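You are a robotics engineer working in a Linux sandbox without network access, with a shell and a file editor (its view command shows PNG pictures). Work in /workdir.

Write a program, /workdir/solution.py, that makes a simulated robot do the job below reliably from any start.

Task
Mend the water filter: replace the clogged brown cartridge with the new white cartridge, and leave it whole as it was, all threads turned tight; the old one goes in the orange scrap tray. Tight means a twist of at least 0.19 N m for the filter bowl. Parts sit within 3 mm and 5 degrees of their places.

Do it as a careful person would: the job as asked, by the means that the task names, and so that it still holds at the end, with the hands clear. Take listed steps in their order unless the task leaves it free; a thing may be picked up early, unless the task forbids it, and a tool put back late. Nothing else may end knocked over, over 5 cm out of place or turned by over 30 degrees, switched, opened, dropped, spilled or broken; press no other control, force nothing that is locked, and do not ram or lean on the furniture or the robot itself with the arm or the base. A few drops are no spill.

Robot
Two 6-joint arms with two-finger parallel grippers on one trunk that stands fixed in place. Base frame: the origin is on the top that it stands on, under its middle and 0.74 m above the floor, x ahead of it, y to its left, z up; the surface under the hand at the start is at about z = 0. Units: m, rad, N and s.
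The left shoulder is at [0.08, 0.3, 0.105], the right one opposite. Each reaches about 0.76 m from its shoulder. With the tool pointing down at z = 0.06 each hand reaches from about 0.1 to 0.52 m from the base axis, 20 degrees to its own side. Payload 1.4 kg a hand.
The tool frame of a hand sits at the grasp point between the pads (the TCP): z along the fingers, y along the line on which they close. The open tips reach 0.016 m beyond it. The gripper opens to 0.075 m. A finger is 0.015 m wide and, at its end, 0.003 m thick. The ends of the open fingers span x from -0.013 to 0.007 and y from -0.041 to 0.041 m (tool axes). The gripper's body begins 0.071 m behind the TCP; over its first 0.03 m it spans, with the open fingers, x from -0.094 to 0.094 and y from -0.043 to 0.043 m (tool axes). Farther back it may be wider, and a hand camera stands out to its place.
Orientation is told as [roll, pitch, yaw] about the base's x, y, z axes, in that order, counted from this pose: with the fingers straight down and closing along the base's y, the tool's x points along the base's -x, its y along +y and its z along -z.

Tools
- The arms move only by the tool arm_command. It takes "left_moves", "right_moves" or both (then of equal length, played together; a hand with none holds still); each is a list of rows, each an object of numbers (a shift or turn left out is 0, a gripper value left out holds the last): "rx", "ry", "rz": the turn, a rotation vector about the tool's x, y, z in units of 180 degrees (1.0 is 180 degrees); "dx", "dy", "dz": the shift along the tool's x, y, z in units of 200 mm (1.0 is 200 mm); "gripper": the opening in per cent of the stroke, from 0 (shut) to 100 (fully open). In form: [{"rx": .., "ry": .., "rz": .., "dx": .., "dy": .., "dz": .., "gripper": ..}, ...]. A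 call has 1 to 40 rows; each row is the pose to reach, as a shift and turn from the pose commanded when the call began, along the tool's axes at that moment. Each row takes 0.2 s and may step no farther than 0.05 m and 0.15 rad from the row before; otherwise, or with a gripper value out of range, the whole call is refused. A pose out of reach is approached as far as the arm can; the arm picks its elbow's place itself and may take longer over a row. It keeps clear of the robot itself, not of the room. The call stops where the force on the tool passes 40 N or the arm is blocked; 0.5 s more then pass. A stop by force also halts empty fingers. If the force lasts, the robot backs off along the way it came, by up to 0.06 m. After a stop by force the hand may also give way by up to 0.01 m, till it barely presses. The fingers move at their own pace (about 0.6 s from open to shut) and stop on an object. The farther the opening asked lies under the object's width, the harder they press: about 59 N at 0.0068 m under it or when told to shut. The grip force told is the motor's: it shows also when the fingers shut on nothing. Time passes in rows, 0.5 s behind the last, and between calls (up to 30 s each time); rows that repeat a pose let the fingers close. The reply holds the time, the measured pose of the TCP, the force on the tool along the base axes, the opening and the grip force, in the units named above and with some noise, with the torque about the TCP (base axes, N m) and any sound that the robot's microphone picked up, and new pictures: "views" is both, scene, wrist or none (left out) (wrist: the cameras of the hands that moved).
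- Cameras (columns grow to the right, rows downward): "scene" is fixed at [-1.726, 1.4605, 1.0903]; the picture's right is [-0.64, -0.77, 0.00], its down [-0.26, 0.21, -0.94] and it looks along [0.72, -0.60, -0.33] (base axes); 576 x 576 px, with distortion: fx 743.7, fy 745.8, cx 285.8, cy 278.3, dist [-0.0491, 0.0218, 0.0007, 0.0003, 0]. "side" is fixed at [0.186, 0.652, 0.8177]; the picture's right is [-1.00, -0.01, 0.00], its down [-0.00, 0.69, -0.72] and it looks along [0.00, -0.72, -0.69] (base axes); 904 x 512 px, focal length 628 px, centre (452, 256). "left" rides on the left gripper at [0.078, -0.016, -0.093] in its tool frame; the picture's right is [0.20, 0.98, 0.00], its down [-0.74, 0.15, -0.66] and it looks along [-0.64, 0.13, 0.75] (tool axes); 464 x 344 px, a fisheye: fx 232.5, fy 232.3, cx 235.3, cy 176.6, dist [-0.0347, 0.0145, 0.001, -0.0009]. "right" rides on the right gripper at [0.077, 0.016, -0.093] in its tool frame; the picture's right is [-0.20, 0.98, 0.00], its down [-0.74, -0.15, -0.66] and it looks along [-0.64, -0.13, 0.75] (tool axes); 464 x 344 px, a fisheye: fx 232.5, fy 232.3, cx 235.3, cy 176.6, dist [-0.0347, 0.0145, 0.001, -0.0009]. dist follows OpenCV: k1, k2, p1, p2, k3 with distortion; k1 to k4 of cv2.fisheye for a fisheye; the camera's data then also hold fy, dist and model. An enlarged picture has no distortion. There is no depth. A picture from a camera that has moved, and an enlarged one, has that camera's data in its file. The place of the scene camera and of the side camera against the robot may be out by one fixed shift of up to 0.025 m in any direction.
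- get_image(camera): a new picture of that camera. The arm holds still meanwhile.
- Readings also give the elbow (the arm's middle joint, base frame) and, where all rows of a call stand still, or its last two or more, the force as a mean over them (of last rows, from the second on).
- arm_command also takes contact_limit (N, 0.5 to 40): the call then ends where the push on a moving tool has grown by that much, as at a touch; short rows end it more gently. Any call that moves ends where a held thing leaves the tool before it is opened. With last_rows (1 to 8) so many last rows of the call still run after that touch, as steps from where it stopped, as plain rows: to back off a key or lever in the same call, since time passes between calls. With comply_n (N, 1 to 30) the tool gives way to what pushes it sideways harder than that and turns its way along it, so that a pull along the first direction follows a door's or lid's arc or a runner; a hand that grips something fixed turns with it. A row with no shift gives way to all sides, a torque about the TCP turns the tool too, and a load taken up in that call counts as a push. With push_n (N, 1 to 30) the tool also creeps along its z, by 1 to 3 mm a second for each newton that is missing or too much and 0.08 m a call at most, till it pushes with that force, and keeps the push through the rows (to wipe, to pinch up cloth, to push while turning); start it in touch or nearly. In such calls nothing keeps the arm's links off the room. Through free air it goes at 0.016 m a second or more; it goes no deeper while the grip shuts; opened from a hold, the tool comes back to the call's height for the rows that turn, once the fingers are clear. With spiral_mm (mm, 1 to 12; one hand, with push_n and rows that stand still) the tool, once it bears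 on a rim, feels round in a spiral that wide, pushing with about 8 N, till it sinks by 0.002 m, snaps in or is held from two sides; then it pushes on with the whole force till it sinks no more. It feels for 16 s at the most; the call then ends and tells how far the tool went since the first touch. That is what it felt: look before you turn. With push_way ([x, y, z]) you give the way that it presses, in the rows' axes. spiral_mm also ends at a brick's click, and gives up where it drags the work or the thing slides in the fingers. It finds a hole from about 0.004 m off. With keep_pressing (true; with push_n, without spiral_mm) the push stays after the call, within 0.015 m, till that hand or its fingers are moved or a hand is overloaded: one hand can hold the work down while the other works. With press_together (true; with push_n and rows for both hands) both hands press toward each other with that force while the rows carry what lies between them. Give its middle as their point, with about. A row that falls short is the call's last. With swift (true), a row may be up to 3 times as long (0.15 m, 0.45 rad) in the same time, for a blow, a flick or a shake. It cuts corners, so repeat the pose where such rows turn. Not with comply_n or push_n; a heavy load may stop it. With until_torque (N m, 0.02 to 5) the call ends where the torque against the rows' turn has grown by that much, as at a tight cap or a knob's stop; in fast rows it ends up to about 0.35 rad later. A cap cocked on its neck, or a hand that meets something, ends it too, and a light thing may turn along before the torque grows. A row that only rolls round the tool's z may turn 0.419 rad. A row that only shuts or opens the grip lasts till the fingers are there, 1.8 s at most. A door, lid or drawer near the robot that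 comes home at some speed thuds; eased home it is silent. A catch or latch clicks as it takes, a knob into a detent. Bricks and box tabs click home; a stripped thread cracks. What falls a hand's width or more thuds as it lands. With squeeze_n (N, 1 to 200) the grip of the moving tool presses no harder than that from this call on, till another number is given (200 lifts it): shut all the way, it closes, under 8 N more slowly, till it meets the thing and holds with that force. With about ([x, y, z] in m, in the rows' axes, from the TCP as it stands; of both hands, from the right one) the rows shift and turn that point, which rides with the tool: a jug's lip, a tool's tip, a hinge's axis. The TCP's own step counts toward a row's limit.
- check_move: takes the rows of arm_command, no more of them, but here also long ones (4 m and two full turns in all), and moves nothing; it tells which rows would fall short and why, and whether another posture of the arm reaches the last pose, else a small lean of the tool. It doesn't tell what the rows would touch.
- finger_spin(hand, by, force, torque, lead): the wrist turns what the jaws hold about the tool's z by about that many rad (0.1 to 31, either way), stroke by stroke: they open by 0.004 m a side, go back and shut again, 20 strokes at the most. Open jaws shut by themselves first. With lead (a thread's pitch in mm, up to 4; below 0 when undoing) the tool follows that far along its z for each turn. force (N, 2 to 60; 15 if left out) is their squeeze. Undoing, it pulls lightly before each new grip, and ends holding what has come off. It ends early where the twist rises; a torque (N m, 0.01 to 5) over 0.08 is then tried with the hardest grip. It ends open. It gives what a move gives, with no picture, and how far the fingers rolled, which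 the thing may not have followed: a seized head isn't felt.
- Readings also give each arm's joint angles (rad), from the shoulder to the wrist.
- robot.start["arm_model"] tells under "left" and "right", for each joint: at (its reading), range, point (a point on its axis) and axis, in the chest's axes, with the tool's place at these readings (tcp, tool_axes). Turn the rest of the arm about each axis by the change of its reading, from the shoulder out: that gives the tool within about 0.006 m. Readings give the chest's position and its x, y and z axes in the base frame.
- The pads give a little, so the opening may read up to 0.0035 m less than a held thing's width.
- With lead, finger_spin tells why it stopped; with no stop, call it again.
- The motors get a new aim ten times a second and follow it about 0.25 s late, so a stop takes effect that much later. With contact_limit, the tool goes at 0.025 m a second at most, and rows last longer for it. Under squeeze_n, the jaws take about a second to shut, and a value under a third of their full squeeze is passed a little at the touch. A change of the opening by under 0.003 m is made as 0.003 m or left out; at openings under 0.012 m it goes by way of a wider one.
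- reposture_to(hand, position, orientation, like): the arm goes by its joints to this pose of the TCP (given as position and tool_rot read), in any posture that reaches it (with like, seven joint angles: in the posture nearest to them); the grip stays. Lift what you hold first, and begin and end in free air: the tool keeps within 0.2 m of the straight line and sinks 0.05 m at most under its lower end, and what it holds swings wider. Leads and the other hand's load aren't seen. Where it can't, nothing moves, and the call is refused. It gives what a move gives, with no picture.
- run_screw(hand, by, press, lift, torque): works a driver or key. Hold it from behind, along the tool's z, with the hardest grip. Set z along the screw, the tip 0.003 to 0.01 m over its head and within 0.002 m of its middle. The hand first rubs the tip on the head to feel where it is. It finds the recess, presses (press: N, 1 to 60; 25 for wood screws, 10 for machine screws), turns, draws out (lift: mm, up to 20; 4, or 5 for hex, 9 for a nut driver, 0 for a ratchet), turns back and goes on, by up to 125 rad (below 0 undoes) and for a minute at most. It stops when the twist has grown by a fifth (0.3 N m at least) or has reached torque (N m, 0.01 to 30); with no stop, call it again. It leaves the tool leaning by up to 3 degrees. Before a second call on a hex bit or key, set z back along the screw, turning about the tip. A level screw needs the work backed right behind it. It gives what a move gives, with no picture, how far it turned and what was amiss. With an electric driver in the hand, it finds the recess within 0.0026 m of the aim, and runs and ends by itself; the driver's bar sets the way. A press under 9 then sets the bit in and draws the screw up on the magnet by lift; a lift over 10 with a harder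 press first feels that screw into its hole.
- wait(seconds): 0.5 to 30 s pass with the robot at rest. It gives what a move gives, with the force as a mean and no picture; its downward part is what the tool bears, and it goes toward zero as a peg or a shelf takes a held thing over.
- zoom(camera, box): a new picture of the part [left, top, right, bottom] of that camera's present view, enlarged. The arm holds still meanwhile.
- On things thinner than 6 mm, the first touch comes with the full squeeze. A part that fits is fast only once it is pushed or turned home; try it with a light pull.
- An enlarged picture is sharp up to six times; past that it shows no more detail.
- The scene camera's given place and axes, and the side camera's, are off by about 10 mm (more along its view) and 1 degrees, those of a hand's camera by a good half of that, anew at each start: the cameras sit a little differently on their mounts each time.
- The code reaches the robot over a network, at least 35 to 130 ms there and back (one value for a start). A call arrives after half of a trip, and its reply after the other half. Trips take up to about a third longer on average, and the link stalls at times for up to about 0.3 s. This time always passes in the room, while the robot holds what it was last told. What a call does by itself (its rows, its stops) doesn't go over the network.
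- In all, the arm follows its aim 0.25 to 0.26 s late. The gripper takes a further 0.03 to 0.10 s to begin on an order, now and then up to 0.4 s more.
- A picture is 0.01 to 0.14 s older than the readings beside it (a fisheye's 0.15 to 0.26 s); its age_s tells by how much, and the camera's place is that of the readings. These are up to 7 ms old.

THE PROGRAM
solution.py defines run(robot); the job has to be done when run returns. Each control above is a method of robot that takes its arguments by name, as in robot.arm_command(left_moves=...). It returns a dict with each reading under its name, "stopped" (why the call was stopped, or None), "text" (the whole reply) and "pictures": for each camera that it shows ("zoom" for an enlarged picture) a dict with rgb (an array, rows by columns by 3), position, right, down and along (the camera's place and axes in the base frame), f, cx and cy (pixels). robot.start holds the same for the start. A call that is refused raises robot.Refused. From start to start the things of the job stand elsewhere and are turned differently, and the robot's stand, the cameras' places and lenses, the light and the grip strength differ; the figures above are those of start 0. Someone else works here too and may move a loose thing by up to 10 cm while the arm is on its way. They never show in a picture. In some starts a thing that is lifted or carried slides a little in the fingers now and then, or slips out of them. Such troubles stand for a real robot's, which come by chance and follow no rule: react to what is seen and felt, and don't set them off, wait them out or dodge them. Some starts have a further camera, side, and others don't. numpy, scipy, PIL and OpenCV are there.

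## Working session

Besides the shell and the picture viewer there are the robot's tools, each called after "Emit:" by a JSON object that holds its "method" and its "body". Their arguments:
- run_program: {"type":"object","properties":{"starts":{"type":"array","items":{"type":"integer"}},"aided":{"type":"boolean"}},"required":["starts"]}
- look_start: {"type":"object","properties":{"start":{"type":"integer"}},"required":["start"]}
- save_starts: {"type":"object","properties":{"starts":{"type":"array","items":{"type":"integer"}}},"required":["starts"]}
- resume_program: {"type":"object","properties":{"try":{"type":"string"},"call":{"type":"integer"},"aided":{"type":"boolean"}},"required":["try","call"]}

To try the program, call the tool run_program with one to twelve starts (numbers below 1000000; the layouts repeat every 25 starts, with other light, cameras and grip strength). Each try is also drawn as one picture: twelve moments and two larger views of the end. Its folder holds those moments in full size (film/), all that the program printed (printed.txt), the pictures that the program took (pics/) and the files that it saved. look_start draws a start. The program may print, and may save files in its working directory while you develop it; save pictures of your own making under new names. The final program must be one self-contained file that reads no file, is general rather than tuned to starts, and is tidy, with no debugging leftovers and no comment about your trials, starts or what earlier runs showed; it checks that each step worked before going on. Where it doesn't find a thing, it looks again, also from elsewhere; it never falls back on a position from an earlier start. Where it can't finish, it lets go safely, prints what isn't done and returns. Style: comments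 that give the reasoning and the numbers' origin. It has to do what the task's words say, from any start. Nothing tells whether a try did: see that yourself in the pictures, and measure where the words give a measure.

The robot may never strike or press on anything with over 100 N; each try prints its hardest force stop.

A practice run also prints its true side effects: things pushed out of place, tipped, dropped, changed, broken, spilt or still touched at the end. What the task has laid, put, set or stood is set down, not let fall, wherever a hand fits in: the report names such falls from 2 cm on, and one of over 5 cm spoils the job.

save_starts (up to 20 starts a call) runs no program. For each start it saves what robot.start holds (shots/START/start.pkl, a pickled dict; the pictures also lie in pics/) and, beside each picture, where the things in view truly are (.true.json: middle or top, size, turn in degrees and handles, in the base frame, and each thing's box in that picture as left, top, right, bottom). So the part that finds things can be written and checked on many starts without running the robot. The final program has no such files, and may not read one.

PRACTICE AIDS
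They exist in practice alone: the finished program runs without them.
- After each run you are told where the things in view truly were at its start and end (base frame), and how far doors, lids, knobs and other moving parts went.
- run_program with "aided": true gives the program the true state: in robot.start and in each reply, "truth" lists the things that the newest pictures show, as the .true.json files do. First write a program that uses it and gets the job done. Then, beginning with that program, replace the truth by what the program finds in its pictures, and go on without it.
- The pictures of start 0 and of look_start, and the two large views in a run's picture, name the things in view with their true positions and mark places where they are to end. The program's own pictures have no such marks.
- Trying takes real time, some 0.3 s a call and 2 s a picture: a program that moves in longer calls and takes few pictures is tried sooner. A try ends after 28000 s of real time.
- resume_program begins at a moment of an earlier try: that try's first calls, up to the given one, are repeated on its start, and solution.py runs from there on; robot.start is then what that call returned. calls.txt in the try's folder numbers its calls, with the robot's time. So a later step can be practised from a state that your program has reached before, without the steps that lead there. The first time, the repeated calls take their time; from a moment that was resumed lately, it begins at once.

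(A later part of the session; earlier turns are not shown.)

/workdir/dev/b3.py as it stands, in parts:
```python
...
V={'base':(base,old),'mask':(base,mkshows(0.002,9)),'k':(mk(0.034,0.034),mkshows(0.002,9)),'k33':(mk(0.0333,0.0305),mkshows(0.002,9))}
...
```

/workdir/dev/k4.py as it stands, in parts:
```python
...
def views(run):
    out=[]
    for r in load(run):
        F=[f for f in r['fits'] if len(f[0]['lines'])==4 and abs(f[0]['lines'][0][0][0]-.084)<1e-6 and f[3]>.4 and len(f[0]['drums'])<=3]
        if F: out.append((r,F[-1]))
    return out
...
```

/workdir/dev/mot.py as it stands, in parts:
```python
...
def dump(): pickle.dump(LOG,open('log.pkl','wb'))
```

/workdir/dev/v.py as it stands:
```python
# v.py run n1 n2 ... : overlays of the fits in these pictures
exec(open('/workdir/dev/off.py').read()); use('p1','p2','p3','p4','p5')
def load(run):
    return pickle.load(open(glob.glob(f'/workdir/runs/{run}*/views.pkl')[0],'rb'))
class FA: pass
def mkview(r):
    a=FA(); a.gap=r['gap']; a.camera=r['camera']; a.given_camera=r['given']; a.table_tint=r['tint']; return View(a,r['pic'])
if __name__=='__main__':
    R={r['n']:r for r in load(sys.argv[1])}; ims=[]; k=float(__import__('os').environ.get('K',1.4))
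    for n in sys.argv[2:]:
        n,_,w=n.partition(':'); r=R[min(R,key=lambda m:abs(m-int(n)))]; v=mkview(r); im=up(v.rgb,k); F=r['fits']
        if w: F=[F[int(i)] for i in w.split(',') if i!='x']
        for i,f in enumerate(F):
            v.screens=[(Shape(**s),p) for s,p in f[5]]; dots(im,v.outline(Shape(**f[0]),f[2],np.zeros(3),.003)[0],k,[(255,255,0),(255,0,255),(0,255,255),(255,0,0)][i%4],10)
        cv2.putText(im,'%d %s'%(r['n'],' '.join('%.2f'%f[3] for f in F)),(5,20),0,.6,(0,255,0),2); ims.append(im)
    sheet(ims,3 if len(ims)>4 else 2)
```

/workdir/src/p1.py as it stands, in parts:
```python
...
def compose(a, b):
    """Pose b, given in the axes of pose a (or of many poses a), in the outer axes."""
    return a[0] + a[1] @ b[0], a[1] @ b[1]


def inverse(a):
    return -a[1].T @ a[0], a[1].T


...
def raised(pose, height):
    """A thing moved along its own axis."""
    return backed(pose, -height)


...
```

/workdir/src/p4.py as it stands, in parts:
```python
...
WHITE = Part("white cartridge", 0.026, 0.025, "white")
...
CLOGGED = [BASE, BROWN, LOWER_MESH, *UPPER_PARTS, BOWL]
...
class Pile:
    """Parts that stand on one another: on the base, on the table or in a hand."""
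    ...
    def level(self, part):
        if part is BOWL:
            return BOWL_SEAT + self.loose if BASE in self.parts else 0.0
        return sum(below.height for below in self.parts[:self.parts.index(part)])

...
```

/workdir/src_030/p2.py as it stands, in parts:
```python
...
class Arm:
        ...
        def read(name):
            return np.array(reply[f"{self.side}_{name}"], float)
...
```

View /workdir/pics/m.png

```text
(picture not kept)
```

```bash
cd /workdir && for d in runs/03[01]*; do echo "== $d"; n=$(grep -n "> press" $d/dev.txt | head -1 | cut -d: -f1); [ -n "$n" ] && awk -v n=$n 'NR>=n-6 && NR<=n+34' $d/dev.txt | grep -E "\. [lr]|OFFSET|find" | sed 's/  */ /g' | awk '/\. [lr]/{s=$0; sub(/.* p \[/,"",s); sub(/aim-p.*F/,"F",s); sub(/T \[.*/,"",s); printf "%s|", s; next}{print ""; print}' | cut -c1-900; done
```

```text
== runs/030_start28
92.1 473.2 60.2] F [ 0.1 -2.5 -2.4] |92.3 473.3 48.5] F [-1.3 -3.1 13.2] |92.7 473.2 48.7] F [ 0.9 1.5 11. ] |92.2 473.1 48.4] F [ 0.3 0. 17.4] |92.5 472.4 47.2] F [-1. -0.2 20.4] |92.9 472.2 46.4] F [-1.4 -1. 23.2] |92.2 471.5 45.4] F [-1.9 -3.7 27.5] |92.2 470.2 44.2] F [-2. -1.5 30.7] |92.5 472.6 47.2] F [-0.5 0.5 18. ] |97.0 459.5 87.0] F [ 0.1 -0.4 -2.9] |95.0 463.8 86.8] F [ 0.2 -2. -1. ] |
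 517 613.4 fit 0.37 L0.19 at [92.1 469.4 4.1] moved [-2.4 0.7 4.1] lean [0.2 1.2] <- find
317.7 449.3 325.9] F [-1.7 -0.2 -4.2] |321.3 -300.8 333.9] F [1. 1.5 2.1] |206.1 -86.1 329.5] F [ 1.7 -0.9 -0.7] |207.0 -85.6 331.1] F [ 1. -1.7 -2.4] |320.4 -299.6 331.6] F [ 1. 0.2 -1.8] |208.0 -511.7 330.9] F [-0.3 0.9 0.4] |207.7 -512.4 329.4] F [0.6 0.1 0. ] |321.3 -446.9 331.6] F [-0.4 -1.1 2.1] |340.6 -449.9 330.0] F [1. 0.9 0.8] |339.0 -149.2 329.7] F [-0.9 -1.6 -2.5] |103.1 -40.4 333.8] F [ 1.3 0.5 -0.9] |102.7 -44.3 329.4] F [ 1.2 -0.9 -1.3] |
== runs/030_start35
131.1 -54.6 62.1] F [-1.7 4.7 -1.3] |129.5 -56.3 49.0] F [-0.2 2.3 3.8] |129.8 -56.2 49.0] F [ 1.2 -2.1 5.4] |130.0 -56.2 48.7] F [-0.2 1.8 5.1] |130.0 -56.9 47.5] F [0.7 0.3 4.2] |129.8 -56.9 47.1] F [1.2 0. 8.3] |129.9 -56.6 46.1] F [ 0.9 -1.5 8.4] |129.0 -56.9 44.8] F [-0.1 0.5 9.8] |129.3 -56.8 44.5] F [ 0.1 -1.6 13.4] |129.4 -56.5 44.1] F [-0.2 -0.9 18.4] |129.6 -56.4 43.8] F [-0.6 -0.4 21.1] |129.7 -56.4 43.5] F [-0.9 -0.9 22.7] |129.0 -56.0 42.9] F [-0.3 1.6 23.8] |129.2 -54.9 41.9] F [-1.1 -0.1 25.7] |129.2 -54.5 40.8] F [-1.5 1.1 27.8] |128.8 -54.4 39.4] F [-0.6 1. 27.6] |129.2 -54.1 38.5] F [-0.7 0.9 28.1] |128.8 -54.0 37.6] F [-2. 2.1 28. ] |128.9 -53.8 37.2] F [-1. 0.7 33. ] |130.0 -56.3 43.9] F [-0.2 -2. 14.4] |
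 716 1061.7 OFFSET [1.4 -3.0 -2.4]
130.5 -56.7 45.3] F [ 0.7 -4.2 2.9] |129.8 -55.2 44.1] F [ 0.7 -2.1 0.7] |129.9 -47.8 85.2] F [ 0.4 -0.6 -1.8] |
 720 1065.6 fit 0.81 L0.38 at [131.8 -58.9 2.3] moved [1.2 -4.2 2.3] lean [1.0 1.3] <- find
129.9 -47.5 85.3] F [ 1.2 -1.4 -2.4] |131.3 -49.3 85.1] F [-1. 4.9 -1.1] |
== runs/030_start36
20.1 126.1 62.4] F [-0.7 3. -0.8] |19.9 126.9 51.2] F [1.8 0.5 5.1] |19.7 126.8 50.1] F [1.2 2.6 5.6] |20.1 126.5 49.5] F [0.1 1.3 9.8] |20.3 126.5 48.9] F [0.6 0.4 9.2] |20.2 126.4 47.5] F [-0.7 0. 13.3] |20.0 126.3 46.9] F [ 0.7 -0.3 16.5] |20.5 126.5 46.4] F [-0.4 -1.8 21.7] |20.7 127.6 45.3] F [-0.5 -1.4 24. ] |20.4 128.5 44.0] F [-0.1 -1.6 24.6] |19.9 129.2 43.3] F [-0.2 -1.5 27.4] |19.7 129.4 42.9] F [ 2.9 -3. 31.8] |20.3 127.0 45.9] F [ 2.1 2.1 15.5] |
 371 505.5 OFFSET [2.1 -0.5 -5.2]
20.1 126.2 47.1] F [0.9 2. 2.8] |20.2 126.5 46.8] F [0.3 0.3 1.8] |15.0 128.3 87.2] F [ 2.4 -0.4 -2.3] |
 375 509.4 fit 0.85 L0.38 at [19.9 130.6 2.6] moved [-2.4 6.2 2.6] lean [1.3 -2.0] <- find
14.9 128.2 87.5] F [ 1.2 1.5 -2.2] |16.9 148.2 84.0] F [-0.5 -0.5 1.7] |
 379 513.5 fit 0.81 L0.37 at [24.0 127.2 -1.2] moved [0.2 2.2 -1.2] lean [0.8 -2.0] <- find
22.1 136.6 59.3] F [-1.9 0.7 1.4] |22.9 127.4 41.8] F [-1.3 0.5 1.4] |
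== runs/030_start37
99.8 -15.2 64.3] F [ 0.6 -2. 0.8] |98.9 -13.7 50.9] F [ 1.9 -1.5 9.9] |99.2 -13.8 50.8] F [0.4 0.2 8. ] |99.5 -13.7 49.2] F [ 0.1 -0.1 8.6] |99.8 -14.0 47.4] F [ 0.2 -1.5 8.4] |99.8 -14.0 47.1] F [ 0.6 -2.4 11.6] |99.2 -13.6 46.4] F [ 1.3 -0.4 16.5] |99.2 -13.6 46.3] F [ 1.8 -1.7 17.7] |99.1 -13.6 46.0] F [ 0.8 -1.1 19.8] |99.2 -13.2 45.2] F [ 0.6 -0.9 22.5] |99.2 -12.4 43.9] F [ 0.9 0.9 24.5] |99.1 -11.5 43.2] F [ 0.3 0.4 25.3] |98.6 -11.3 41.7] F [ 0.7 0.6 26.7] |98.8 -11.2 40.4] F [ 0.4 -0.3 28.2] |98.1 -11.1 40.2] F [ 0.7 -0.3 30.7] |98.7 -13.1 45.1] F [ 1.1 -1.6 17.5] |
 372 490.4 OFFSET [-0.2 1.0 -4.3]
99.5 -13.5 46.3] F [ 0.5 -1.9 5.5] |99.1 -12.7 45.7] F [0. 0.1 1.2] |91.4 -12.5 84.3] F [ 0.9 0.2 -1.8] |
 376 494.1 fit 0.88 L0.38 at [100.5 -9.9 3.9] moved [-1.8 5.3 3.9] lean [1.0 -0.5] <- find
90.8 -13.3 85.1] F [ 0.2 0.8 -1.2] |137.2 0.3 82.4] F [-1.2 1.6 -0.1] |
 380 503.2 fit 0.86 L0.36 at [95.3 -14.8 5.4] moved [-7.9 -3.4 5.4] lean [1.6 0.4] <- find
129.3 -4.7 86.1] F [-0.6 0.1 0.4] |113.0 -11.8 62.6] F [ 1.1 -1. 1.6] |
== runs/030_start38
32.6 129.4 59.7] F [-0.5 0.4 -0.7] |31.7 130.0 49.3] F [ 0.4 -1.5 10.1] |31.3 130.0 49.1] F [ 2.2 -0.8 9.1] |31.9 130.0 48.9] F [ 0.7 -0.4 15.4] |32.3 130.1 46.1] F [-0.2 0.1 10.7] |32.4 130.2 44.7] F [ 1.1 0.6 14.8] |32.4 130.2 44.6] F [ 0.2 -0.5 15.8] |32.3 130.7 43.3] F [ 0.8 0.8 19. ] |31.7 131.4 42.3] F [ 2.5 0.3 24. ] |32.1 132.7 41.1] F [ 1.5 1.9 26.2] |32.3 132.7 40.6] F [ 1.7 2.2 30.9] |32.8 130.7 42.8] F [ 0.3 1.6 11.8] |
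 433 592.2 OFFSET [2.1 0.6 -5.5]
33.0 130.1 44.4] F [0.9 2.4 9.2] |32.4 131.1 42.6] F [0.5 0.8 1.1] |27.9 130.4 83.3] F [ 1.1 0.3 -2.4] |
 437 596.0 fit 0.81 L0.38 at [29.9 129.5 1.3] moved [-5.6 -4.4 1.3] lean [1.7 1.5] <- find
27.9 130.6 83.3] F [ 0.4 -1.3 -1.5] |24.5 154.3 82.3] F [0.3 0.7 1.7] |
 441 600.7 fit 0.84 L0.37 at [28.2 129.0 0.7] moved [-6.8 -5.1 0.7] lean [2.6 1.1] <- find
22.6 148.5 84.6] F [-0.9 0.2 -0.6] |23.8 138.3 62.8] F [0.1 1.3 1.3] |26.1 138.4 62.2] F [-0.9 -0.3 -0.3] |28.8 131.5 44.9] F [0. 0. 1.6] |
== runs/030_start39
158.5 45.4 64.9] F [-0.3 2.8 -1.6] |159.6 44.6 50.7] F [ 0.4 -0.9 7.5] |159.8 44.6 50.7] F [ 0.3 -1.2 7.7] |159.8 44.1 49.8] F [ 0.7 -0.5 5.4] |159.5 44.0 48.9] F [ 0.3 -0.2 8.3] |160.0 44.2 48.4] F [-0.6 0.2 9.7] |160.0 44.0 46.4] F [ 0. -0.2 10.7] |159.9 44.3 45.8] F [-0.1 0. 13.6] |159.5 44.2 45.7] F [ 1.6 -1.1 16.4] |159.7 44.4 45.4] F [-0.3 -0.9 22.5] |159.3 44.7 44.9] F [ 0.6 -0.5 25.7] |158.1 45.4 43.3] F [ 1.6 0.4 25.4] |158.4 46.4 41.9] F [ 1.8 0.7 26.9] |157.9 46.6 40.8] F [ 0. 2.5 27.8] |158.2 46.7 40.5] F [-0.7 2.7 32.1] |160.0 44.3 45.0] F [-1.9 2.6 16.3] |
 463 591.3 OFFSET [1.2 -3.0 -3.3]
160.5 43.8 46.0] F [-3.3 3.7 3.6] |161.6 43.1 46.0] F [ 0.2 -1. 1.1] |161.6 50.2 84.4] F [-0.1 -0.8 -2.1] |
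 467 595.1 fit 0.85 L0.37 at [157.5 47.1 1.7] moved [-3.0 -4.2 1.7] lean [1.3 0.5] <- find
321.8 449.6 330.4] F [ 0.1 -1.2 -2.5] |319.1 -449.9 333.2] F [-1.3 0.4 -2.6] |156.4 28.6 89.2] F [-0.4 -0.2 1.7] |
 473 609.7 fit 0.90 L0.37 at [154.3 57.9 4.9] moved [-6.8 9.3 4.9] lean [-0.7 -2.6] <- find
== runs/030_start41
== runs/030_start44
234.1 437.7 47.3] F [ 0.4 -0.3 11. ] |233.3 438.2 47.4] F [ 0.3 -0.7 12. ] |233.5 438.0 47.1] F [-3.7 -2.5 16.1] |233.7 437.7 46.9] F [-1.2 -1.7 18.4] |233.5 437.7 45.1] F [-0.9 -1.7 23.2] |233.3 437.5 44.3] F [-1.3 -1.4 25.7] |232.6 437.6 44.0] F [-0.2 -0.6 26.2] |232.0 436.4 42.7] F [-2.1 -2.3 28. ] |231.8 436.5 41.9] F [ 0.8 -1. 35.4] |233.3 438.6 45.6] F [-0.8 -2.5 18.8] |
 517 608.5 OFFSET [-2.2 -1.5 -0.0]
233.4 438.9 46.5] F [-0.3 -3. 7.7] |234.3 438.5 47.0] F [-1.2 0. 0.6] |226.6 433.8 85.9] F [ 0.7 0.4 -2.2] |
 521 613.5 fit 0.87 L0.36 at [237.2 439.8 5.8] moved [-1.8 -3.6 5.8] lean [-7.7 -6.3] <- find
== runs/030_start47
129.1 14.1 62.0] F [-1.5 4. -1.5] |128.8 13.9 51.4] F [-1.3 -0.7 8.6] |129.6 13.4 50.9] F [ 0.2 -1.3 8.6] |129.5 13.1 49.7] F [-0.3 0. 9.7] |129.4 13.5 49.0] F [ 0. -0.2 10.6] |129.5 13.2 47.4] F [0.5 0.1 9.7] |129.4 13.3 47.0] F [ 0.3 -0.9 15.8] |128.4 13.3 46.8] F [ 1.5 -1. 19.6] |128.2 13.9 46.1] F [ 1.3 1.3 24.9] |128.5 13.9 45.4] F [ 0.7 0.5 25.6] |128.3 14.7 44.1] F [ 0.3 0.3 24. ] |127.9 15.6 42.6] F [ 1.1 1.7 26.3] |127.6 15.6 41.5] F [ 1.2 2.3 26.8] |127.4 15.7 41.1] F [ 1.7 0. 33.2] |128.7 13.5 46.4] F [ 0. -1.5 18.6] |
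 406 537.6 OFFSET [1.4 -1.8 -1.8]
129.1 12.9 47.2] F [ 1.1 -3.6 6.5] |128.0 13.5 45.9] F [0.1 2.5 1.3] |121.2 21.8 85.0] F [ 0.8 -0.4 -2.2] |
 410 541.6 fit 0.84 L0.38 at [132.7 10.1 5.9] moved [4.7 -10.0 5.9] lean [-1.8 2.4] <- find
121.8 21.7 85.4] F [ 0.7 -1.1 -1.6] |123.3 21.4 82.9] F [-1.5 2.3 -0.6] |
 414 543.8 fit 0.86 L0.38 at [132.7 11.2 4.4] moved [4.8 -5.3 4.4] lean [-1.4 2.1] <- find
124.6 18.4 87.6] F [ 1. -3.4 0.2] |
== runs/030_start51
220.2 -147.8 60.2] F [-1.1 -1.1 -0.7] |218.5 -148.4 48.1] F [-1.2 -0.8 7.2] |218.2 -148.1 48.1] F [-0.8 -0.5 7.8] |218.3 -148.2 47.9] F [-1.3 -2.5 11.2] |218.1 -148.2 47.5] F [ 0.5 0.1 20. ] |217.8 -148.8 46.4] F [-0.3 -0.2 19.9] |217.7 -149.6 45.0] F [-0.6 0.2 23.2] |217.7 -150.0 43.8] F [-0.1 -0.2 24.9] |217.4 -150.9 42.8] F [-0.9 1.3 25. ] |216.6 -151.2 42.0] F [-0.8 0.5 26.4] |216.1 -151.6 41.4] F [-0.3 1.1 29.2] |216.4 -152.0 40.6] F [-1. 1.5 37.7] |217.3 -149.2 44.4] F [ 0.4 -1.3 14.8] |
 338 435.6 OFFSET [-6.7 -3.7 -5.4]
217.1 -148.9 45.1] F [3.6 0.7 1.9] |217.1 -148.8 45.2] F [ 1.3 -0.7 -0.4] |210.7 -153.0 84.4] F [ 0.9 0. -2.1] |
 342 439.2 fit 0.76 L0.36 at [222.2 -149.2 4.0] moved [-1.6 -2.8 4.0] lean [-6.8 -4.3] <- find
210.6 -153.0 84.9] F [ 0.3 -0.3 -2. ] |194.1 -166.6 82.8] F [1.5 2. 1.9] |
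 346 441.4 fit 0.73 L0.37 at [222.2 -148.8 2.6] moved [19.4 12.7 2.6] lean [-6.8 -4.7] <- find
206.2 -161.6 84.3] F [0.2 2.1 0.7] |
== runs/031_start28
98.0 476.2 61.0] F [ 0.1 -0.4 1.1] |96.9 477.0 48.7] F [-1. -1.3 13.9] |97.0 476.9 48.5] F [-1.2 -1.8 16.1] |96.5 476.9 48.1] F [ 0.3 -0.7 18.2] |96.7 476.4 46.7] F [ 0.4 -0.2 21. ] |96.8 475.7 45.4] F [-2. -3.2 24.5] |96.3 474.5 44.4] F [-1.3 -4. 28.1] |96.0 474.2 43.6] F [-1.3 -2.9 31.4] |96.4 476.2 45.8] F [-0.7 0. 18.5] |
 479 595.1 OFFSET [-0.6 -1.9 -3.0]
96.8 476.8 47.2] F [-0.9 0.8 15.6] |96.3 475.7 44.6] F [-0.4 -1. 0.7] |100.0 466.9 86.1] F [-1.3 -0.2 -2.4] |
 483 598.6 fit 0.79 L0.38 at [95.1 479.9 4.2] moved [-1.5 7.6 4.2] lean [0.9 -2.5] <- find
100.0 466.6 86.1] F [-1. 0.2 -1.1] |98.3 466.9 82.7] F [-0.6 -2. -0.8] |
 487 600.6 fit 0.84 L0.38 at [96.2 479.7 4.2] moved [-1.3 6.7 4.2] lean [0.1 -1.7] <- find
99.8 469.8 89.1] F [-1.2 0.4 -2.4] |97.9 476.6 67.7] F [ 0.8 -0.2 2.6] |95.2 478.5 45.7] F [-0.5 0.4 1.9] |95.5 478.7 45.3] F [0.6 2.4 1.2] |
== runs/031_start41
== runs/031_start54
133.9 -58.8 61.1] F [-0.5 0.2 1.1] |134.1 -59.2 47.4] F [ 0.1 -0.7 5.6] |134.1 -59.2 47.4] F [0.5 1. 4.2] |134.0 -59.1 47.0] F [-0.2 -0.2 6. ] |133.8 -58.9 46.3] F [ 0.4 -0.9 10.6] |133.8 -58.9 46.1] F [ 0.8 -2.2 12.2] |133.9 -58.6 45.7] F [ 1.9 -2.1 16.1] |134.1 -58.5 45.3] F [ 1.2 0.8 19.2] |134.0 -58.4 44.8] F [ 0.9 0.3 22.9] |133.7 -58.1 44.3] F [ 1.2 0.5 24.3] |134.0 -58.3 43.8] F [-0.3 2.5 26.2] |133.3 -56.9 42.3] F [ 0.1 2. 25.8] |133.3 -56.4 41.2] F [ 0.6 0.6 28.1] |134.1 -56.1 40.1] F [-0.4 0.5 27.6] |133.3 -56.2 39.3] F [-1. 2.9 28.1] |133.3 -56.0 39.0] F [ 0. 0.6 32.5] |134.0 -58.7 45.4] F [ 0.9 -0.5 16. ] |
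 361 489.9 OFFSET [-0.3 0.1 -4.2]
134.2 -58.9 46.4] F [0.1 0.5 4.7] |134.3 -58.5 45.2] F [-0.1 0.5 2.1] |130.8 -49.5 83.3] F [-0.5 -0.2 -1.3] |
 365 493.5 fit 0.85 L0.38 at [134.4 -60.3 4.9] moved [2.4 -5.0 4.9] lean [0.1 1.4] <- find
130.8 -49.4 83.5] F [ 0.6 0.1 -2.6] |134.6 -50.2 83.6] F [-1. 5. -1.2] |
 369 495.9 fit 0.85 L0.38 at [135.8 -60.2 3.7] moved [0.9 -3.9 3.7] lean [0.6 1.1] <- find
135.7 -52.2 87.0] F [-0.5 -3.1 -0.3] |135.5 -56.4 67.6] F [-1.5 0.7 1.7] |
== runs/031_start55
262.3 327.5 56.6] F [-3.2 -0.3 -2. ] |262.5 327.9 45.4] F [ 0.4 -0.6 6.7] |262.5 327.3 45.4] F [0.7 1. 7.7] |262.5 327.4 45.2] F [-1. 1. 10.] |262.8 327.5 43.3] F [-0.3 0.5 8.8] |262.8 327.2 42.3] F [-0.3 1.8 12.6] |262.7 327.6 40.9] F [ 0.4 1.1 14.8] |262.6 328.1 40.1] F [ 0.5 -0.2 18.3] |262.4 327.6 39.2] F [-0.6 -0.2 23.3] |261.0 327.6 38.2] F [-0.3 1.9 23.7] |260.1 327.3 37.2] F [ 0.4 1.2 26.5] |259.8 327.8 36.5] F [ 0.1 0.6 30.4] |262.3 327.6 39.8] F [-0.3 0.1 18.1] |
 417 527.5 OFFSET [-0.7 -0.2 -5.9]
262.7 327.5 40.6] F [3.2 0.3 7.4] |263.0 327.8 40.9] F [-0.9 0.5 -0.1] |256.6 325.9 79.7] F [-0.4 1. -1.5] |
 421 531.8 fit 0.80 L0.37 at [263.6 328.8 -1.9] moved [0.7 -0.8 -1.9] lean [-0.6 -0.5] <- find
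256.2 325.9 79.8] F [ 0.6 0.1 -1.8] |253.2 322.8 82.5] F [2.7 0.7 1.1] |
 425 534.0 fit 0.77 L0.38 at [264.5 330.3 -2.2] moved [2.7 3.2 -2.2] lean [-0.6 -1.4] <- find
256.2 324.7 79.8] F [1.5 1. 1.1] |258.5 326.5 59.0] F [ 0. -0.9 0.7] |260.9 327.3 58.1] F [-2.7 -1. -1.1] |264.2 330.2 41.1] F [-0.7 -0.5 2. ] |265.3 329.3 40.8] F [-3.8 -0.1 -0.3] |
== runs/031_start65
9.6 143.2 63.8] F [-0.6 -1.7 0.1] |9.8 142.3 51.7] F [-0.3 -0.3 1.4] |9.3 142.5 51.6] F [ 1.7 -1.7 5. ] |9.6 142.6 51.2] F [ 0.7 -0.8 14.1] |10.0 142.8 49.0] F [ 1.7 0.9 10.3] |10.2 142.8 47.8] F [0.1 0.4 9.8] |10.3 142.7 46.7] F [-0.2 0.1 14.7] |10.2 143.2 45.6] F [ 0.2 -0.6 16.8] |10.6 143.3 45.0] F [-0.8 0.8 18.9] |11.2 144.7 43.2] F [-0.5 -0.4 24.7] |10.9 145.1 43.0] F [ 0.5 0.4 27.1] |11.3 145.1 42.8] F [ 0.4 0.7 31.8] |11.3 142.9 46.2] F [-1.5 0.5 12.1] |
 365 488.2 OFFSET [1.5 0.1 -5.3]
10.4 142.5 46.8] F [ 0.4 1.9 -1.9] |11.1 139.1 47.9] F [-1.2 1.5 -0.8] |5.0 146.5 87.4] F [ 0.9 -0.3 -1.5] |
 369 491.7 fit 0.87 L0.38 at [10.7 140.3 3.8] moved [0.0 -6.3 3.8] lean [-0.3 2.5] <- find
5.1 146.8 87.5] F [ 1.2 -0.6 -1.9] |14.1 141.9 85.3] F [-0.3 -0.8 1. ] |
 373 500.9 fit 0.85 L0.38 at [12.2 143.6 3.4] moved [2.5 -4.0 3.4] lean [-0.9 2.9] <- find
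18.0 143.4 88.7] F [ 0.4 -1.6 1.8] |13.7 144.1 68.3] F [0. 0.1 0.7] |9.0 144.1 46.8] F [ 1. -1.1 1.2] |
== runs/031_start67
157.9 126.0 62.1] F [-0.1 1.1 -1.9] |160.0 126.2 49.6] F [-1. -0.1 3.9] |160.0 126.1 49.4] F [-1.7 1.6 4.3] |160.1 126.2 48.1] F [ 0.4 -1.5 7.4] |160.1 126.1 47.9] F [-0.9 0.7 7.7] |159.9 125.9 46.6] F [ 0. -0.1 11.3] |160.0 126.2 46.2] F [-0.7 0.7 14.5] |160.0 126.2 45.7] F [-0.2 -0.4 21.4] |159.6 127.1 43.7] F [-1.2 -0.3 23.6] |159.6 127.1 43.0] F [-2.2 2.3 25.9] |158.7 128.4 41.8] F [-1.5 1.8 27.8] |158.7 128.4 41.3] F [-2.1 2.6 29.8] |158.6 128.3 40.5] F [-1.7 3.4 33. ] |159.7 126.2 43.8] F [ 0. -0.1 19. ] |
 379 550.9 OFFSET [1.4 0.4 -7.1]
159.9 125.9 44.9] F [0. 0.2 9.4] |160.1 125.7 45.3] F [-0.9 0. -0.7] |152.4 132.4 83.7] F [ 1. 0.7 -2. ] |
 383 555.4 fit 0.81 L0.38 at [163.0 124.0 2.6] moved [4.4 -5.7 2.6] lean [-1.0 1.0] <- find
320.2 452.1 331.9] F [-0.2 -1.8 -3.4] |319.8 -448.1 329.7] F [ 1.6 -0.3 1.3] |157.5 120.8 85.3] F [-1.5 -6.8 -1.8] |
 389 569.7 fit 0.84 L0.38 at [157.0 141.2 5.5] moved [-3.2 14.3 5.5] lean [0.0 -1.1] <- find
156.1 132.4 89.2] F [-2.2 -6.9 -1.9] |159.1 136.2 68.0] F [-0.1 -0.5 1.5] |
== runs/031_start68
267.1 -84.8 60.6] F [-0.3 -0.7 0.2] |264.4 -84.3 50.8] F [ 2.8 -3.7 8.1] |264.9 -84.1 50.6] F [-2.3 4.2 2.1] |264.8 -84.1 50.5] F [ 1.6 -1. 8. ] |264.2 -84.3 50.0] F [0. 0.4 9.3] |264.6 -84.0 49.8] F [ 0.6 -1.5 12. ] |264.9 -84.0 49.5] F [ 0.9 -0.3 15.9] |263.9 -84.2 49.0] F [ 1.5 -1.7 15.9] |263.7 -84.0 48.6] F [ 0.1 -0.6 15.8] |263.4 -83.8 47.5] F [ 0.8 -0.6 18.6] |263.4 -84.1 46.4] F [ 0.5 -0.7 18.8] |263.2 -84.1 46.1] F [-0.1 -0.7 21.6] |263.2 -84.1 45.9] F [ 0.8 -0.5 23. ] |263.0 -83.8 45.0] F [-0.3 -0.4 24.3] |262.8 -84.1 44.9] F [-0.9 2.1 24.9] |262.7 -83.8 44.5] F [-1.2 3. 26.8] |262.3 -83.0 43.2] F [-0.2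 1.3 28.4] |262.2 -82.7 42.0] F [ 0.4 1.4 28.1] |262.0 -82.5 40.4] F [-0.4 1.5 29. ] |261.8 -82.6 39.0] F [-0.2 1.5 30.2] |263.9 -84.1 46.5] F [-1.8 3.9 13.8] |
 381 552.1 OFFSET [-1.7 0.3 -3.2]
264.4 -84.4 47.9] F [-2.8 5.7 3.2] |264.0 -83.9 46.2] F [ 1.2 -1.2 1.1] |264.1 -76.5 84.6] F [ 0. -1.3 -2.3] |
 385 555.9 fit 0.76 L0.38 at [263.3 -88.6 4.0] moved [-7.2 -8.0 4.0] lean [4.5 2.2] <- find
264.0 -76.2 84.8] F [ 0.9 -0.5 -1.1] |271.4 -75.8 83.3] F [ 0.9 -1. 1. ] |
 389 558.3 fit 0.82 L0.38 at [262.7 -90.3 2.9] moved [-13.7 -8.0 2.9] lean [3.7 2.1] <- find
== runs/031_start70
72.1 97.0 59.2] F [-0.1 2.1 -1.5] |71.7 95.1 48.9] F [-0.5 -1.6 9. ] |71.6 95.1 48.8] F [-1.1 -1.5 10.1] |71.8 95.1 46.6] F [-1.6 0.7 9.3] |71.9 95.1 46.3] F [-0.9 0.1 12.4] |71.1 94.8 45.0] F [-0.4 0.5 11.3] |71.8 94.9 44.1] F [-2.4 0.4 15.2] |71.6 95.1 43.6] F [-1.3 -0.7 21.5] |71.5 95.4 42.6] F [-1.7 -0.1 22.6] |71.8 96.8 41.1] F [-2.1 -1.5 25.5] |71.7 98.0 40.2] F [-2.3 -0.1 27.9] |71.6 98.1 40.0] F [-1.1 -1.8 31.4] |72.0 95.1 43.4] F [-1.8 2.1 16.2] |
 446 548.2 OFFSET [0.2 -1.9 -5.1]
72.0 94.5 44.3] F [-2.4 2.2 2.6] |72.6 94.5 44.3] F [-1.8 -3. 1.1] |77.2 100.8 84.3] F [-0.1 1.1 -1.9] |
 450 551.7 fit 0.82 L0.37 at [73.1 95.3 0.9] moved [1.4 -3.7 0.9] lean [0.5 0.2] <- find
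77.4 101.1 84.6] F [-0.5 2. -1.9] |79.7 99.9 83.7] F [-1. 2. -0.7] |
 454 553.7 fit 0.77 L0.38 at [72.7 93.2 -0.6] moved [-1.7 -2.6 -0.6] lean [0.5 1.0] <- find
75.9 96.0 61.6] F [ 0. -0.5 1. ] |70.4 92.6 41.8] F [-0.5 -0.5 1.2] |71.5 93.3 43.9] F [-0.6 1.6 -1.1] |
== runs/031_start71
207.8 413.6 62.1] F [ 0.6 -1.7 -1.8] |209.5 414.9 49.7] F [0.6 0. 1.6] |209.8 415.0 49.5] F [ 1. -0.9 0.7] |209.6 415.1 49.0] F [0.6 0.2 7.8] |210.0 415.0 47.3] F [-0.2 -0.2 4.8] |209.5 415.8 46.0] F [0.6 0. 6.6] |209.4 416.0 44.9] F [-0.7 -1. 9.2] |209.5 415.8 44.5] F [ 1.6 0.3 12.7] |209.5 415.6 43.9] F [-1.5 -0.9 16.8] |209.4 415.1 42.8] F [-0.8 -0.5 21.8] |209.0 414.7 41.7] F [ 0.1 -1.3 23.2] |208.3 414.4 41.1] F [-1.5 -1.6 25.4] |207.5 413.5 39.9] F [-1.1 -1.2 31.6] |209.3 415.5 43.6] F [-1.9 -1.6 16.4] |
 416 529.4 OFFSET [0.0 1.6 -7.9]
209.7 415.8 44.3] F [-2.1 -1.4 6.8] |209.6 415.5 44.2] F [-0.7 -0.8 1.5] |204.0 406.7 83.1] F [-0.6 1.6 -2.4] |
 420 532.8 fit 0.75 L0.38 at [213.9 419.4 1.2] moved [8.1 7.2 1.2] lean [-1.0 -1.7] <- find
203.7 406.5 83.1] F [-1.3 1.8 -2.1] |207.5 410.0 83.2] F [-1.1 -1.1 -2.4] |
 424 534.8 fit 0.77 L0.38 at [214.5 419.1 -0.1] moved [3.5 4.5 -0.1] lean [-2.2 -2.0] <- find
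210.6 414.4 63.3] F [2.5 0.5 2.4] |213.7 420.8 43.0] F [ 0.1 -1.4 0.8] |211.7 420.0 43.3] F [2.1 0.4 0.8] |
== runs/031_start73
91.5 -56.0 66.4] F [ 1.3 4.6 -1.1] |94.3 -55.1 52.1] F [ 0.5 -3.5 3. ] |94.0 -55.3 51.9] F [-1.3 3.5 0. ] |93.4 -55.1 51.8] F [0.2 2.7 2.8] |94.0 -55.3 51.2] F [-0.2 3.3 4.9] |93.8 -55.4 50.3] F [ 0.6 -1.9 9.1] |94.0 -55.3 49.1] F [-0.3 0.7 9.6] |94.1 -55.3 48.6] F [-0.4 0. 12.3] |93.4 -55.4 48.3] F [ 1.2 0.6 13.7] |93.6 -55.3 47.9] F [ 0.5 -1.6 18.1] |93.8 -55.2 47.6] F [ 0.3 -1.1 19.9] |93.7 -55.2 47.2] F [ 0.9 -1.1 20.7] |92.9 -54.0 45.7] F [ 0.7 0.2 23.9] |93.0 -53.3 45.2] F [ 0.6 -0.3 25.7] |92.6 -53.2 44.1] F [ 0.5 0.6 27. ] |92.4 -53.0 43.2] F [ 0.8 0.2 27. ] |92.3 -52.7 41.7] F [ 1.4 0.7 28.1] |92.1 -52.7 41.2] F [ 1. 2.6 30.1] |93.0 -55.4 47.2] F [ 0.7 3.9 11.1] |
== runs/031_start74
190.3 -42.8 58.5] F [-1.8 4.2 -0.4] |187.8 -39.4 50.2] F [ 0.7 -1.7 12.6] |187.7 -39.5 50.1] F [ 0.4 -2. 12.9] |188.3 -39.2 49.9] F [-0.1 0.1 13.9] |188.1 -39.4 49.7] F [ 0.5 -1.3 17.5] |188.0 -39.3 49.3] F [-0.2 0.7 19.8] |188.7 -39.1 48.8] F [-1.4 1.4 22.4] |188.2 -39.3 48.6] F [-0.7 2. 24.7] |188.0 -38.3 47.8] F [-1.9 2.1 26. ] |187.5 -37.5 46.3] F [-1.1 2.7 26.8] |188.2 -37.9 44.9] F [-2.2 1.6 26. ] |188.3 -37.4 43.4] F [-1.6 1.8 25.4] |187.3 -36.5 42.0] F [-1.2 1.6 28.3] |186.9 -36.5 40.6] F [-0.8 0.6 28.1] |187.5 -36.0 39.7] F [-1.9 2.5 31.2] |188.9 -38.0 45.9] F [-0.9 -1.6 13.6] |
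 377 481.5 OFFSET [-0.3 4.0 -1.8]
189.0 -38.5 47.0] F [ 0.5 -4.6 5.8] |188.7 -38.9 47.4] F [-0.2 -0.5 -0.9] |186.4 -30.5 84.9] F [-0.1 0. -2.1] |
 381 485.4 fit 0.76 L0.37 at [191.0 -41.7 9.7] moved [-2.5 0.1 9.7] lean [-5.3 10.0] <- find
186.0 -29.8 85.7] F [ 0.2 1.2 -2.4] |175.9 -5.9 83.9] F [ 1.3 -3.9 1.1] |
 385 487.5 fit 0.75 L0.38 at [189.6 -43.9 9.4] moved [12.6 -29.0 9.4] lean [-4.9 10.5] <- find
179.6 -19.8 90.1] F [ 2.7 -3.3 0. ] |184.0 -29.0 69.5] F [-0.2 0.6 2. ] |189.3 -34.6 49.8] F [-1. 0.1 1.1] |
== runs/031_start77
348.2 -103.2 57.5] F [-3.3 -1.7 -1.6] |350.1 -100.8 44.7] F [-0.7 -1. 5.4] |350.4 -101.2 44.4] F [2.1 1.5 4.9] |350.0 -101.0 43.3] F [3.1 1.7 7.5] |349.8 -100.9 43.2] F [3.1 0.5 8.6] |350.3 -101.4 42.2] F [1.5 1.5 8.9] |350.1 -101.5 41.1] F [1.6 0.9 9.6] |349.7 -100.5 40.6] F [ 2.6 0.6 11.3] |349.9 -101.0 40.1] F [ 2.8 2. 13.4] |349.6 -101.0 39.8] F [ 2.1 1.1 17.1] |349.5 -100.9 39.3] F [ 1.1 0.4 18.4] |349.7 -101.3 38.8] F [-1.5 -0.8 22.1] |349.4 -101.5 38.6] F [ 1.3 0.6 23. ] |348.9 -101.4 37.8] F [ 0.2 -0.9 25.4] |348.0 -102.0 36.9] F [ 0.6 -0.9 26. ] |347.5 -101.7 35.8] F [-0.1 -0.7 29. ] |347.4 -102.4 33.7] F [ 0. -0.5 29.4] |347.3 -102.5 33.2] F [-0.2 -0.4 29.2] |346.9 -102.3 33.0] F [ 0.3 0.8 32.8] |349.3 -100.8 39.5] F [-2.6 -2.1 10.2] |
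 343 484.4 OFFSET [1.7 0.9 -5.2]
349.4 -100.3 40.9] F [3.4 1.3 6.5] |349.5 -99.8 40.0] F [2.6 1.2 1.5] |345.8 -105.2 80.9] F [ 0.7 1.7 -1.8] |
 347 487.9 fit 0.79 L0.38 at [351.0 -99.3 -3.0] moved [2.1 6.7 -3.0] lean [0.2 -2.0] <- find
345.7 -105.3 81.0] F [ 1.4 0.7 -1.1] |345.8 -108.9 83.6] F [1.7 1.5 0.3] |
 351 490.1 fit 0.78 L0.38 at [350.8 -99.0 -2.2] moved [-0.9 6.2 -2.2] lean [0.6 -1.4] <- find
347.8 -105.8 82.1] F [2.1 0.9 0.2] |348.7 -100.1 60.0] F [-3.1 -2.6 -1.9] |
```

```bash
cd /workdir && cat dev/off.py; cat > dev/pa.py <<'EOF'
# dataset of parting calls
import re,sys,os
sys.argv=sys.argv[:1]
exec(open('/workdir/dev/v.py').read().split("if __name__")[0])
P={p.name[:3]:p for p in CLOGGED+[WHITE]}
out=[]
for d in sorted(glob.glob('/workdir/runs/02[6-9]*')+glob.glob('/workdir/runs/03*')):
    if not os.path.exists(d+'/views.pkl'): continue
    L=open(d+'/dev.txt').read().split('\n'); V={r['n']:r for r in pickle.load(open(d+'/views.pkl','rb'))}
    for i,l in enumerate(L):
        if ' STEP ' in l: piles=eval(l.split('STEP')[1].split('] [')[0]+']')
        if '> take' in l: parts=[w for w in l.split() if re.fullmatch(r'(bow|res|bro|whi|low|upp|car)(\+\w\w\w)*',w)][0].split('+')
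        if '> parting' in l:
            n=int(l.split()[0]); pile=[p.split('+') for p in piles if parts[0] in p.split('+')][0]
            res=[m for m in L[i:i+16] if '< parting' in m]; r=V[n]; F=r['fits']
            cand=[k for k,p in enumerate(pile) if p=='bow' or p!='bas' and 'bow' not in pile]
            if len(F)<len(cand)+2: continue
            pl=Pile([P[p] for p in pile]); v=mkview(r)
            whole=raised(compose(inverse(v.tool),F[0][1]),-pl.level(pl.parts[cand[0]])); seen=F[len(cand)][1]
            prev=V[max(m for m in V if m<n)]
            out.append(dict(run=os.path.basename(d),n=n,pile=pile,first=parts[0],res=res[0].split('parting')[1].strip()[:3],whole=whole,seen=seen,r={k:x for k,x in r.items() if k!='fits'},prev={k:x for k,x in prev.items() if k!='fits'},screens=F[0][5]))
pickle.dump(out,open('/workdir/dev/pa.pkl','wb'))
print(len(out))
for o in out:
    if o['res']!=o['first']: print(o['run'],o['n'],o['pile'],o['first'],o['res'])
EOF
python3 dev/pa.py
```

```text
import sys,json,glob,pickle,time
def use(*fs):
    for f in fs: exec(compile(open(f'/workdir/src/{f}.py').read(),f,'exec'),globals())
def truth(s):
    T={}
    for f in glob.glob(f'/workdir/shots/{s%25}/pics/*.true.json'):
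        for t in json.load(open(f))['things']:
            if 'centre' in t: T[t['name']]=(np.array(t['centre'][:2]+[0.]),np.radians(t['yaw']))
    return dict(filter=T['filter bowl'],white=T['white cartridge'],tray=T['orange scrap tray'],leaflet=T['filter leaflet'])
class Fake:
    def __init__(s,n): s.start=pickle.load(open(f'/workdir/shots/{n}/start.pkl','rb'))
from PIL import Image
def up(rgb,k): return np.ascontiguousarray(cv2.resize(rgb,None,fx=k,fy=k,interpolation=cv2.INTER_CUBIC if k>1 else cv2.INTER_AREA))
def sheet(ims,cols,f='/workdir/pics/m.png'):
    h=max(i.shape[0] for i in ims); w=max(i.shape[1] for i in ims); W=np.zeros((h*((len(ims)+cols-1)//cols),w*cols,3),np.uint8)
    for n,i in enumerate(ims): W[n//cols*h:n//cols*h+i.shape[0],n%cols*w:n%cols*w+i.shape[1]]=i
    Image.fromarray(W).save(f)
import numpy as np
np.set_printoptions(precision=4,suppress=True,linewidth=200)
class Mock(Fake):
    """perfect kinematics, blank pictures"""
    class Refused(Exception): pass
    def __init__(s,n):
        super().__init__(n); s.t=0; s.calls=0; s.fr=1; s.Q={}; s.R={}
        s.P={k:(np.array(s.start[k+'_position'],float),Rotation.from_euler('xyz',s.start[k+'_tool_rot']).as_matrix()@DOWN) for k in('left','right')}; s.G={k:.075 for k in s.P}
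    def reply(s):
        r=dict(stopped=None,text='',t=s.t,pictures={})
        for k,(p,R) in {**s.P,**s.R}.items(): r.update({k+'_position':p,k+'_tool_rot':Rotation.from_matrix(R@DOWN).as_euler('xyz'),k+'_ft_force':[0,0,0],k+'_torque':[0,0,0],k+'_finger_gap':s.G[k]})
        return r
    def arm_command(s,**kw):
        s.calls+=1; n=0
        for k in s.P:
            rows=kw.get(k+'_moves')
            if not rows: continue
            assert len(rows)<=40; a=last=s.P[k]; n=len(rows)
            for r in rows:
                P=compose(a,(np.array([r.get(x,0) for x in('dx','dy','dz')])*.2,rot(np.array([r.get(x,0) for x in('rx','ry','rz')])*np.pi)))
                assert norm(P[0]-last[0])<=.05 and norm(rotvec(P[1]@last[1].T))<=.15,('step',norm(P[0]-last[0]),norm(rotvec(P[1]@last[1].T))); last=P
                if 'gripper' in r: s.G[k]=r['gripper']*.00075
                if s.fr:
                    foot=np.array(s.start['arm_model'][k]['point'][0])*[1,1,0]; qa=solve_arm(foot,*P)[0]; f=s.fr*np.array([.2,.24,.2,.75,.68,.75])*DEG
                    s.Q[k]=np.clip(s.Q.get(k,qa),qa-f,qa+f); s.R[k]=tool_at(foot,s.Q[k])
            s.P[k]=last
        s.t+=.2*n+.7
        return s.reply()
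    def check_move(s,**kw): return dict(text='every row is in reach')
    def get_image(s,camera): return dict(pictures={camera:s.start['pictures'][camera]},text='')
    def wait(s,seconds): return s.reply()
def mkarms(s):
    m=Mock(s); room=fixtures(); arms=[Arm(m,h,room) for h in ('left','right')]; arms[0].other,arms[1].other=arms[::-1]; return m,room,arms
def dots(im,uv,k=1,col=(255,255,0),r=12):
    for u in uv: cv2.circle(im,tuple(np.round(((u+0.5)*k-0.5)*16).astype(int)),r,col,-1,cv2.LINE_AA,4)
    return im
def overlay(v,shape,pose,im=None,k=1,col=(255,255,0),step=.003):
    im=up(v.rgb,k) if im is None else im
    return dots(im,v.outline(shape,pose,np.zeros(3),step)[0],k,col)
def maskim(v):
    g=np.stack(np.meshgrid(np.linspace(-1.1,1.1,400),np.linspace(-.8,.8,300)),-1).reshape(-1,2); t=norm(g,axis=1)[:,None]
    X=v.eye+np.c_[g/t*np.sin(t),np.cos(t)]@v.axes.T; sh=v.shows(X); im=v.rgb.copy(); uv=np.rint(v.project(X[~sh])).astype(int)
    ok=(uv>=0).all(1)&(uv<[464,344]).all(1); uv=uv[ok][::3]; im[uv[:,1],uv[:,0]]=(0,255,255); return im
176
026_start1 226 ['bas', 'bro', 'low', 'res', 'upp', 'car', 'str'] res upp
026_start6 310 ['bas', 'bro', 'low'] bro low
030_start35 776 ['res', 'upp', 'car', 'str'] res Non
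030_start44 537 ['whi', 'low'] whi low
030_start44 582 ['whi', 'low'] whi low
030_start44 627 ['whi', 'low'] whi low
030_start51 360 ['whi', 'low'] whi low
030_start51 408 ['whi', 'low'] whi low
031_start67 443 ['res', 'upp', 'car', 'str'] res upp
031_start74 437 ['res', 'upp', 'car', 'str'] res Non
```

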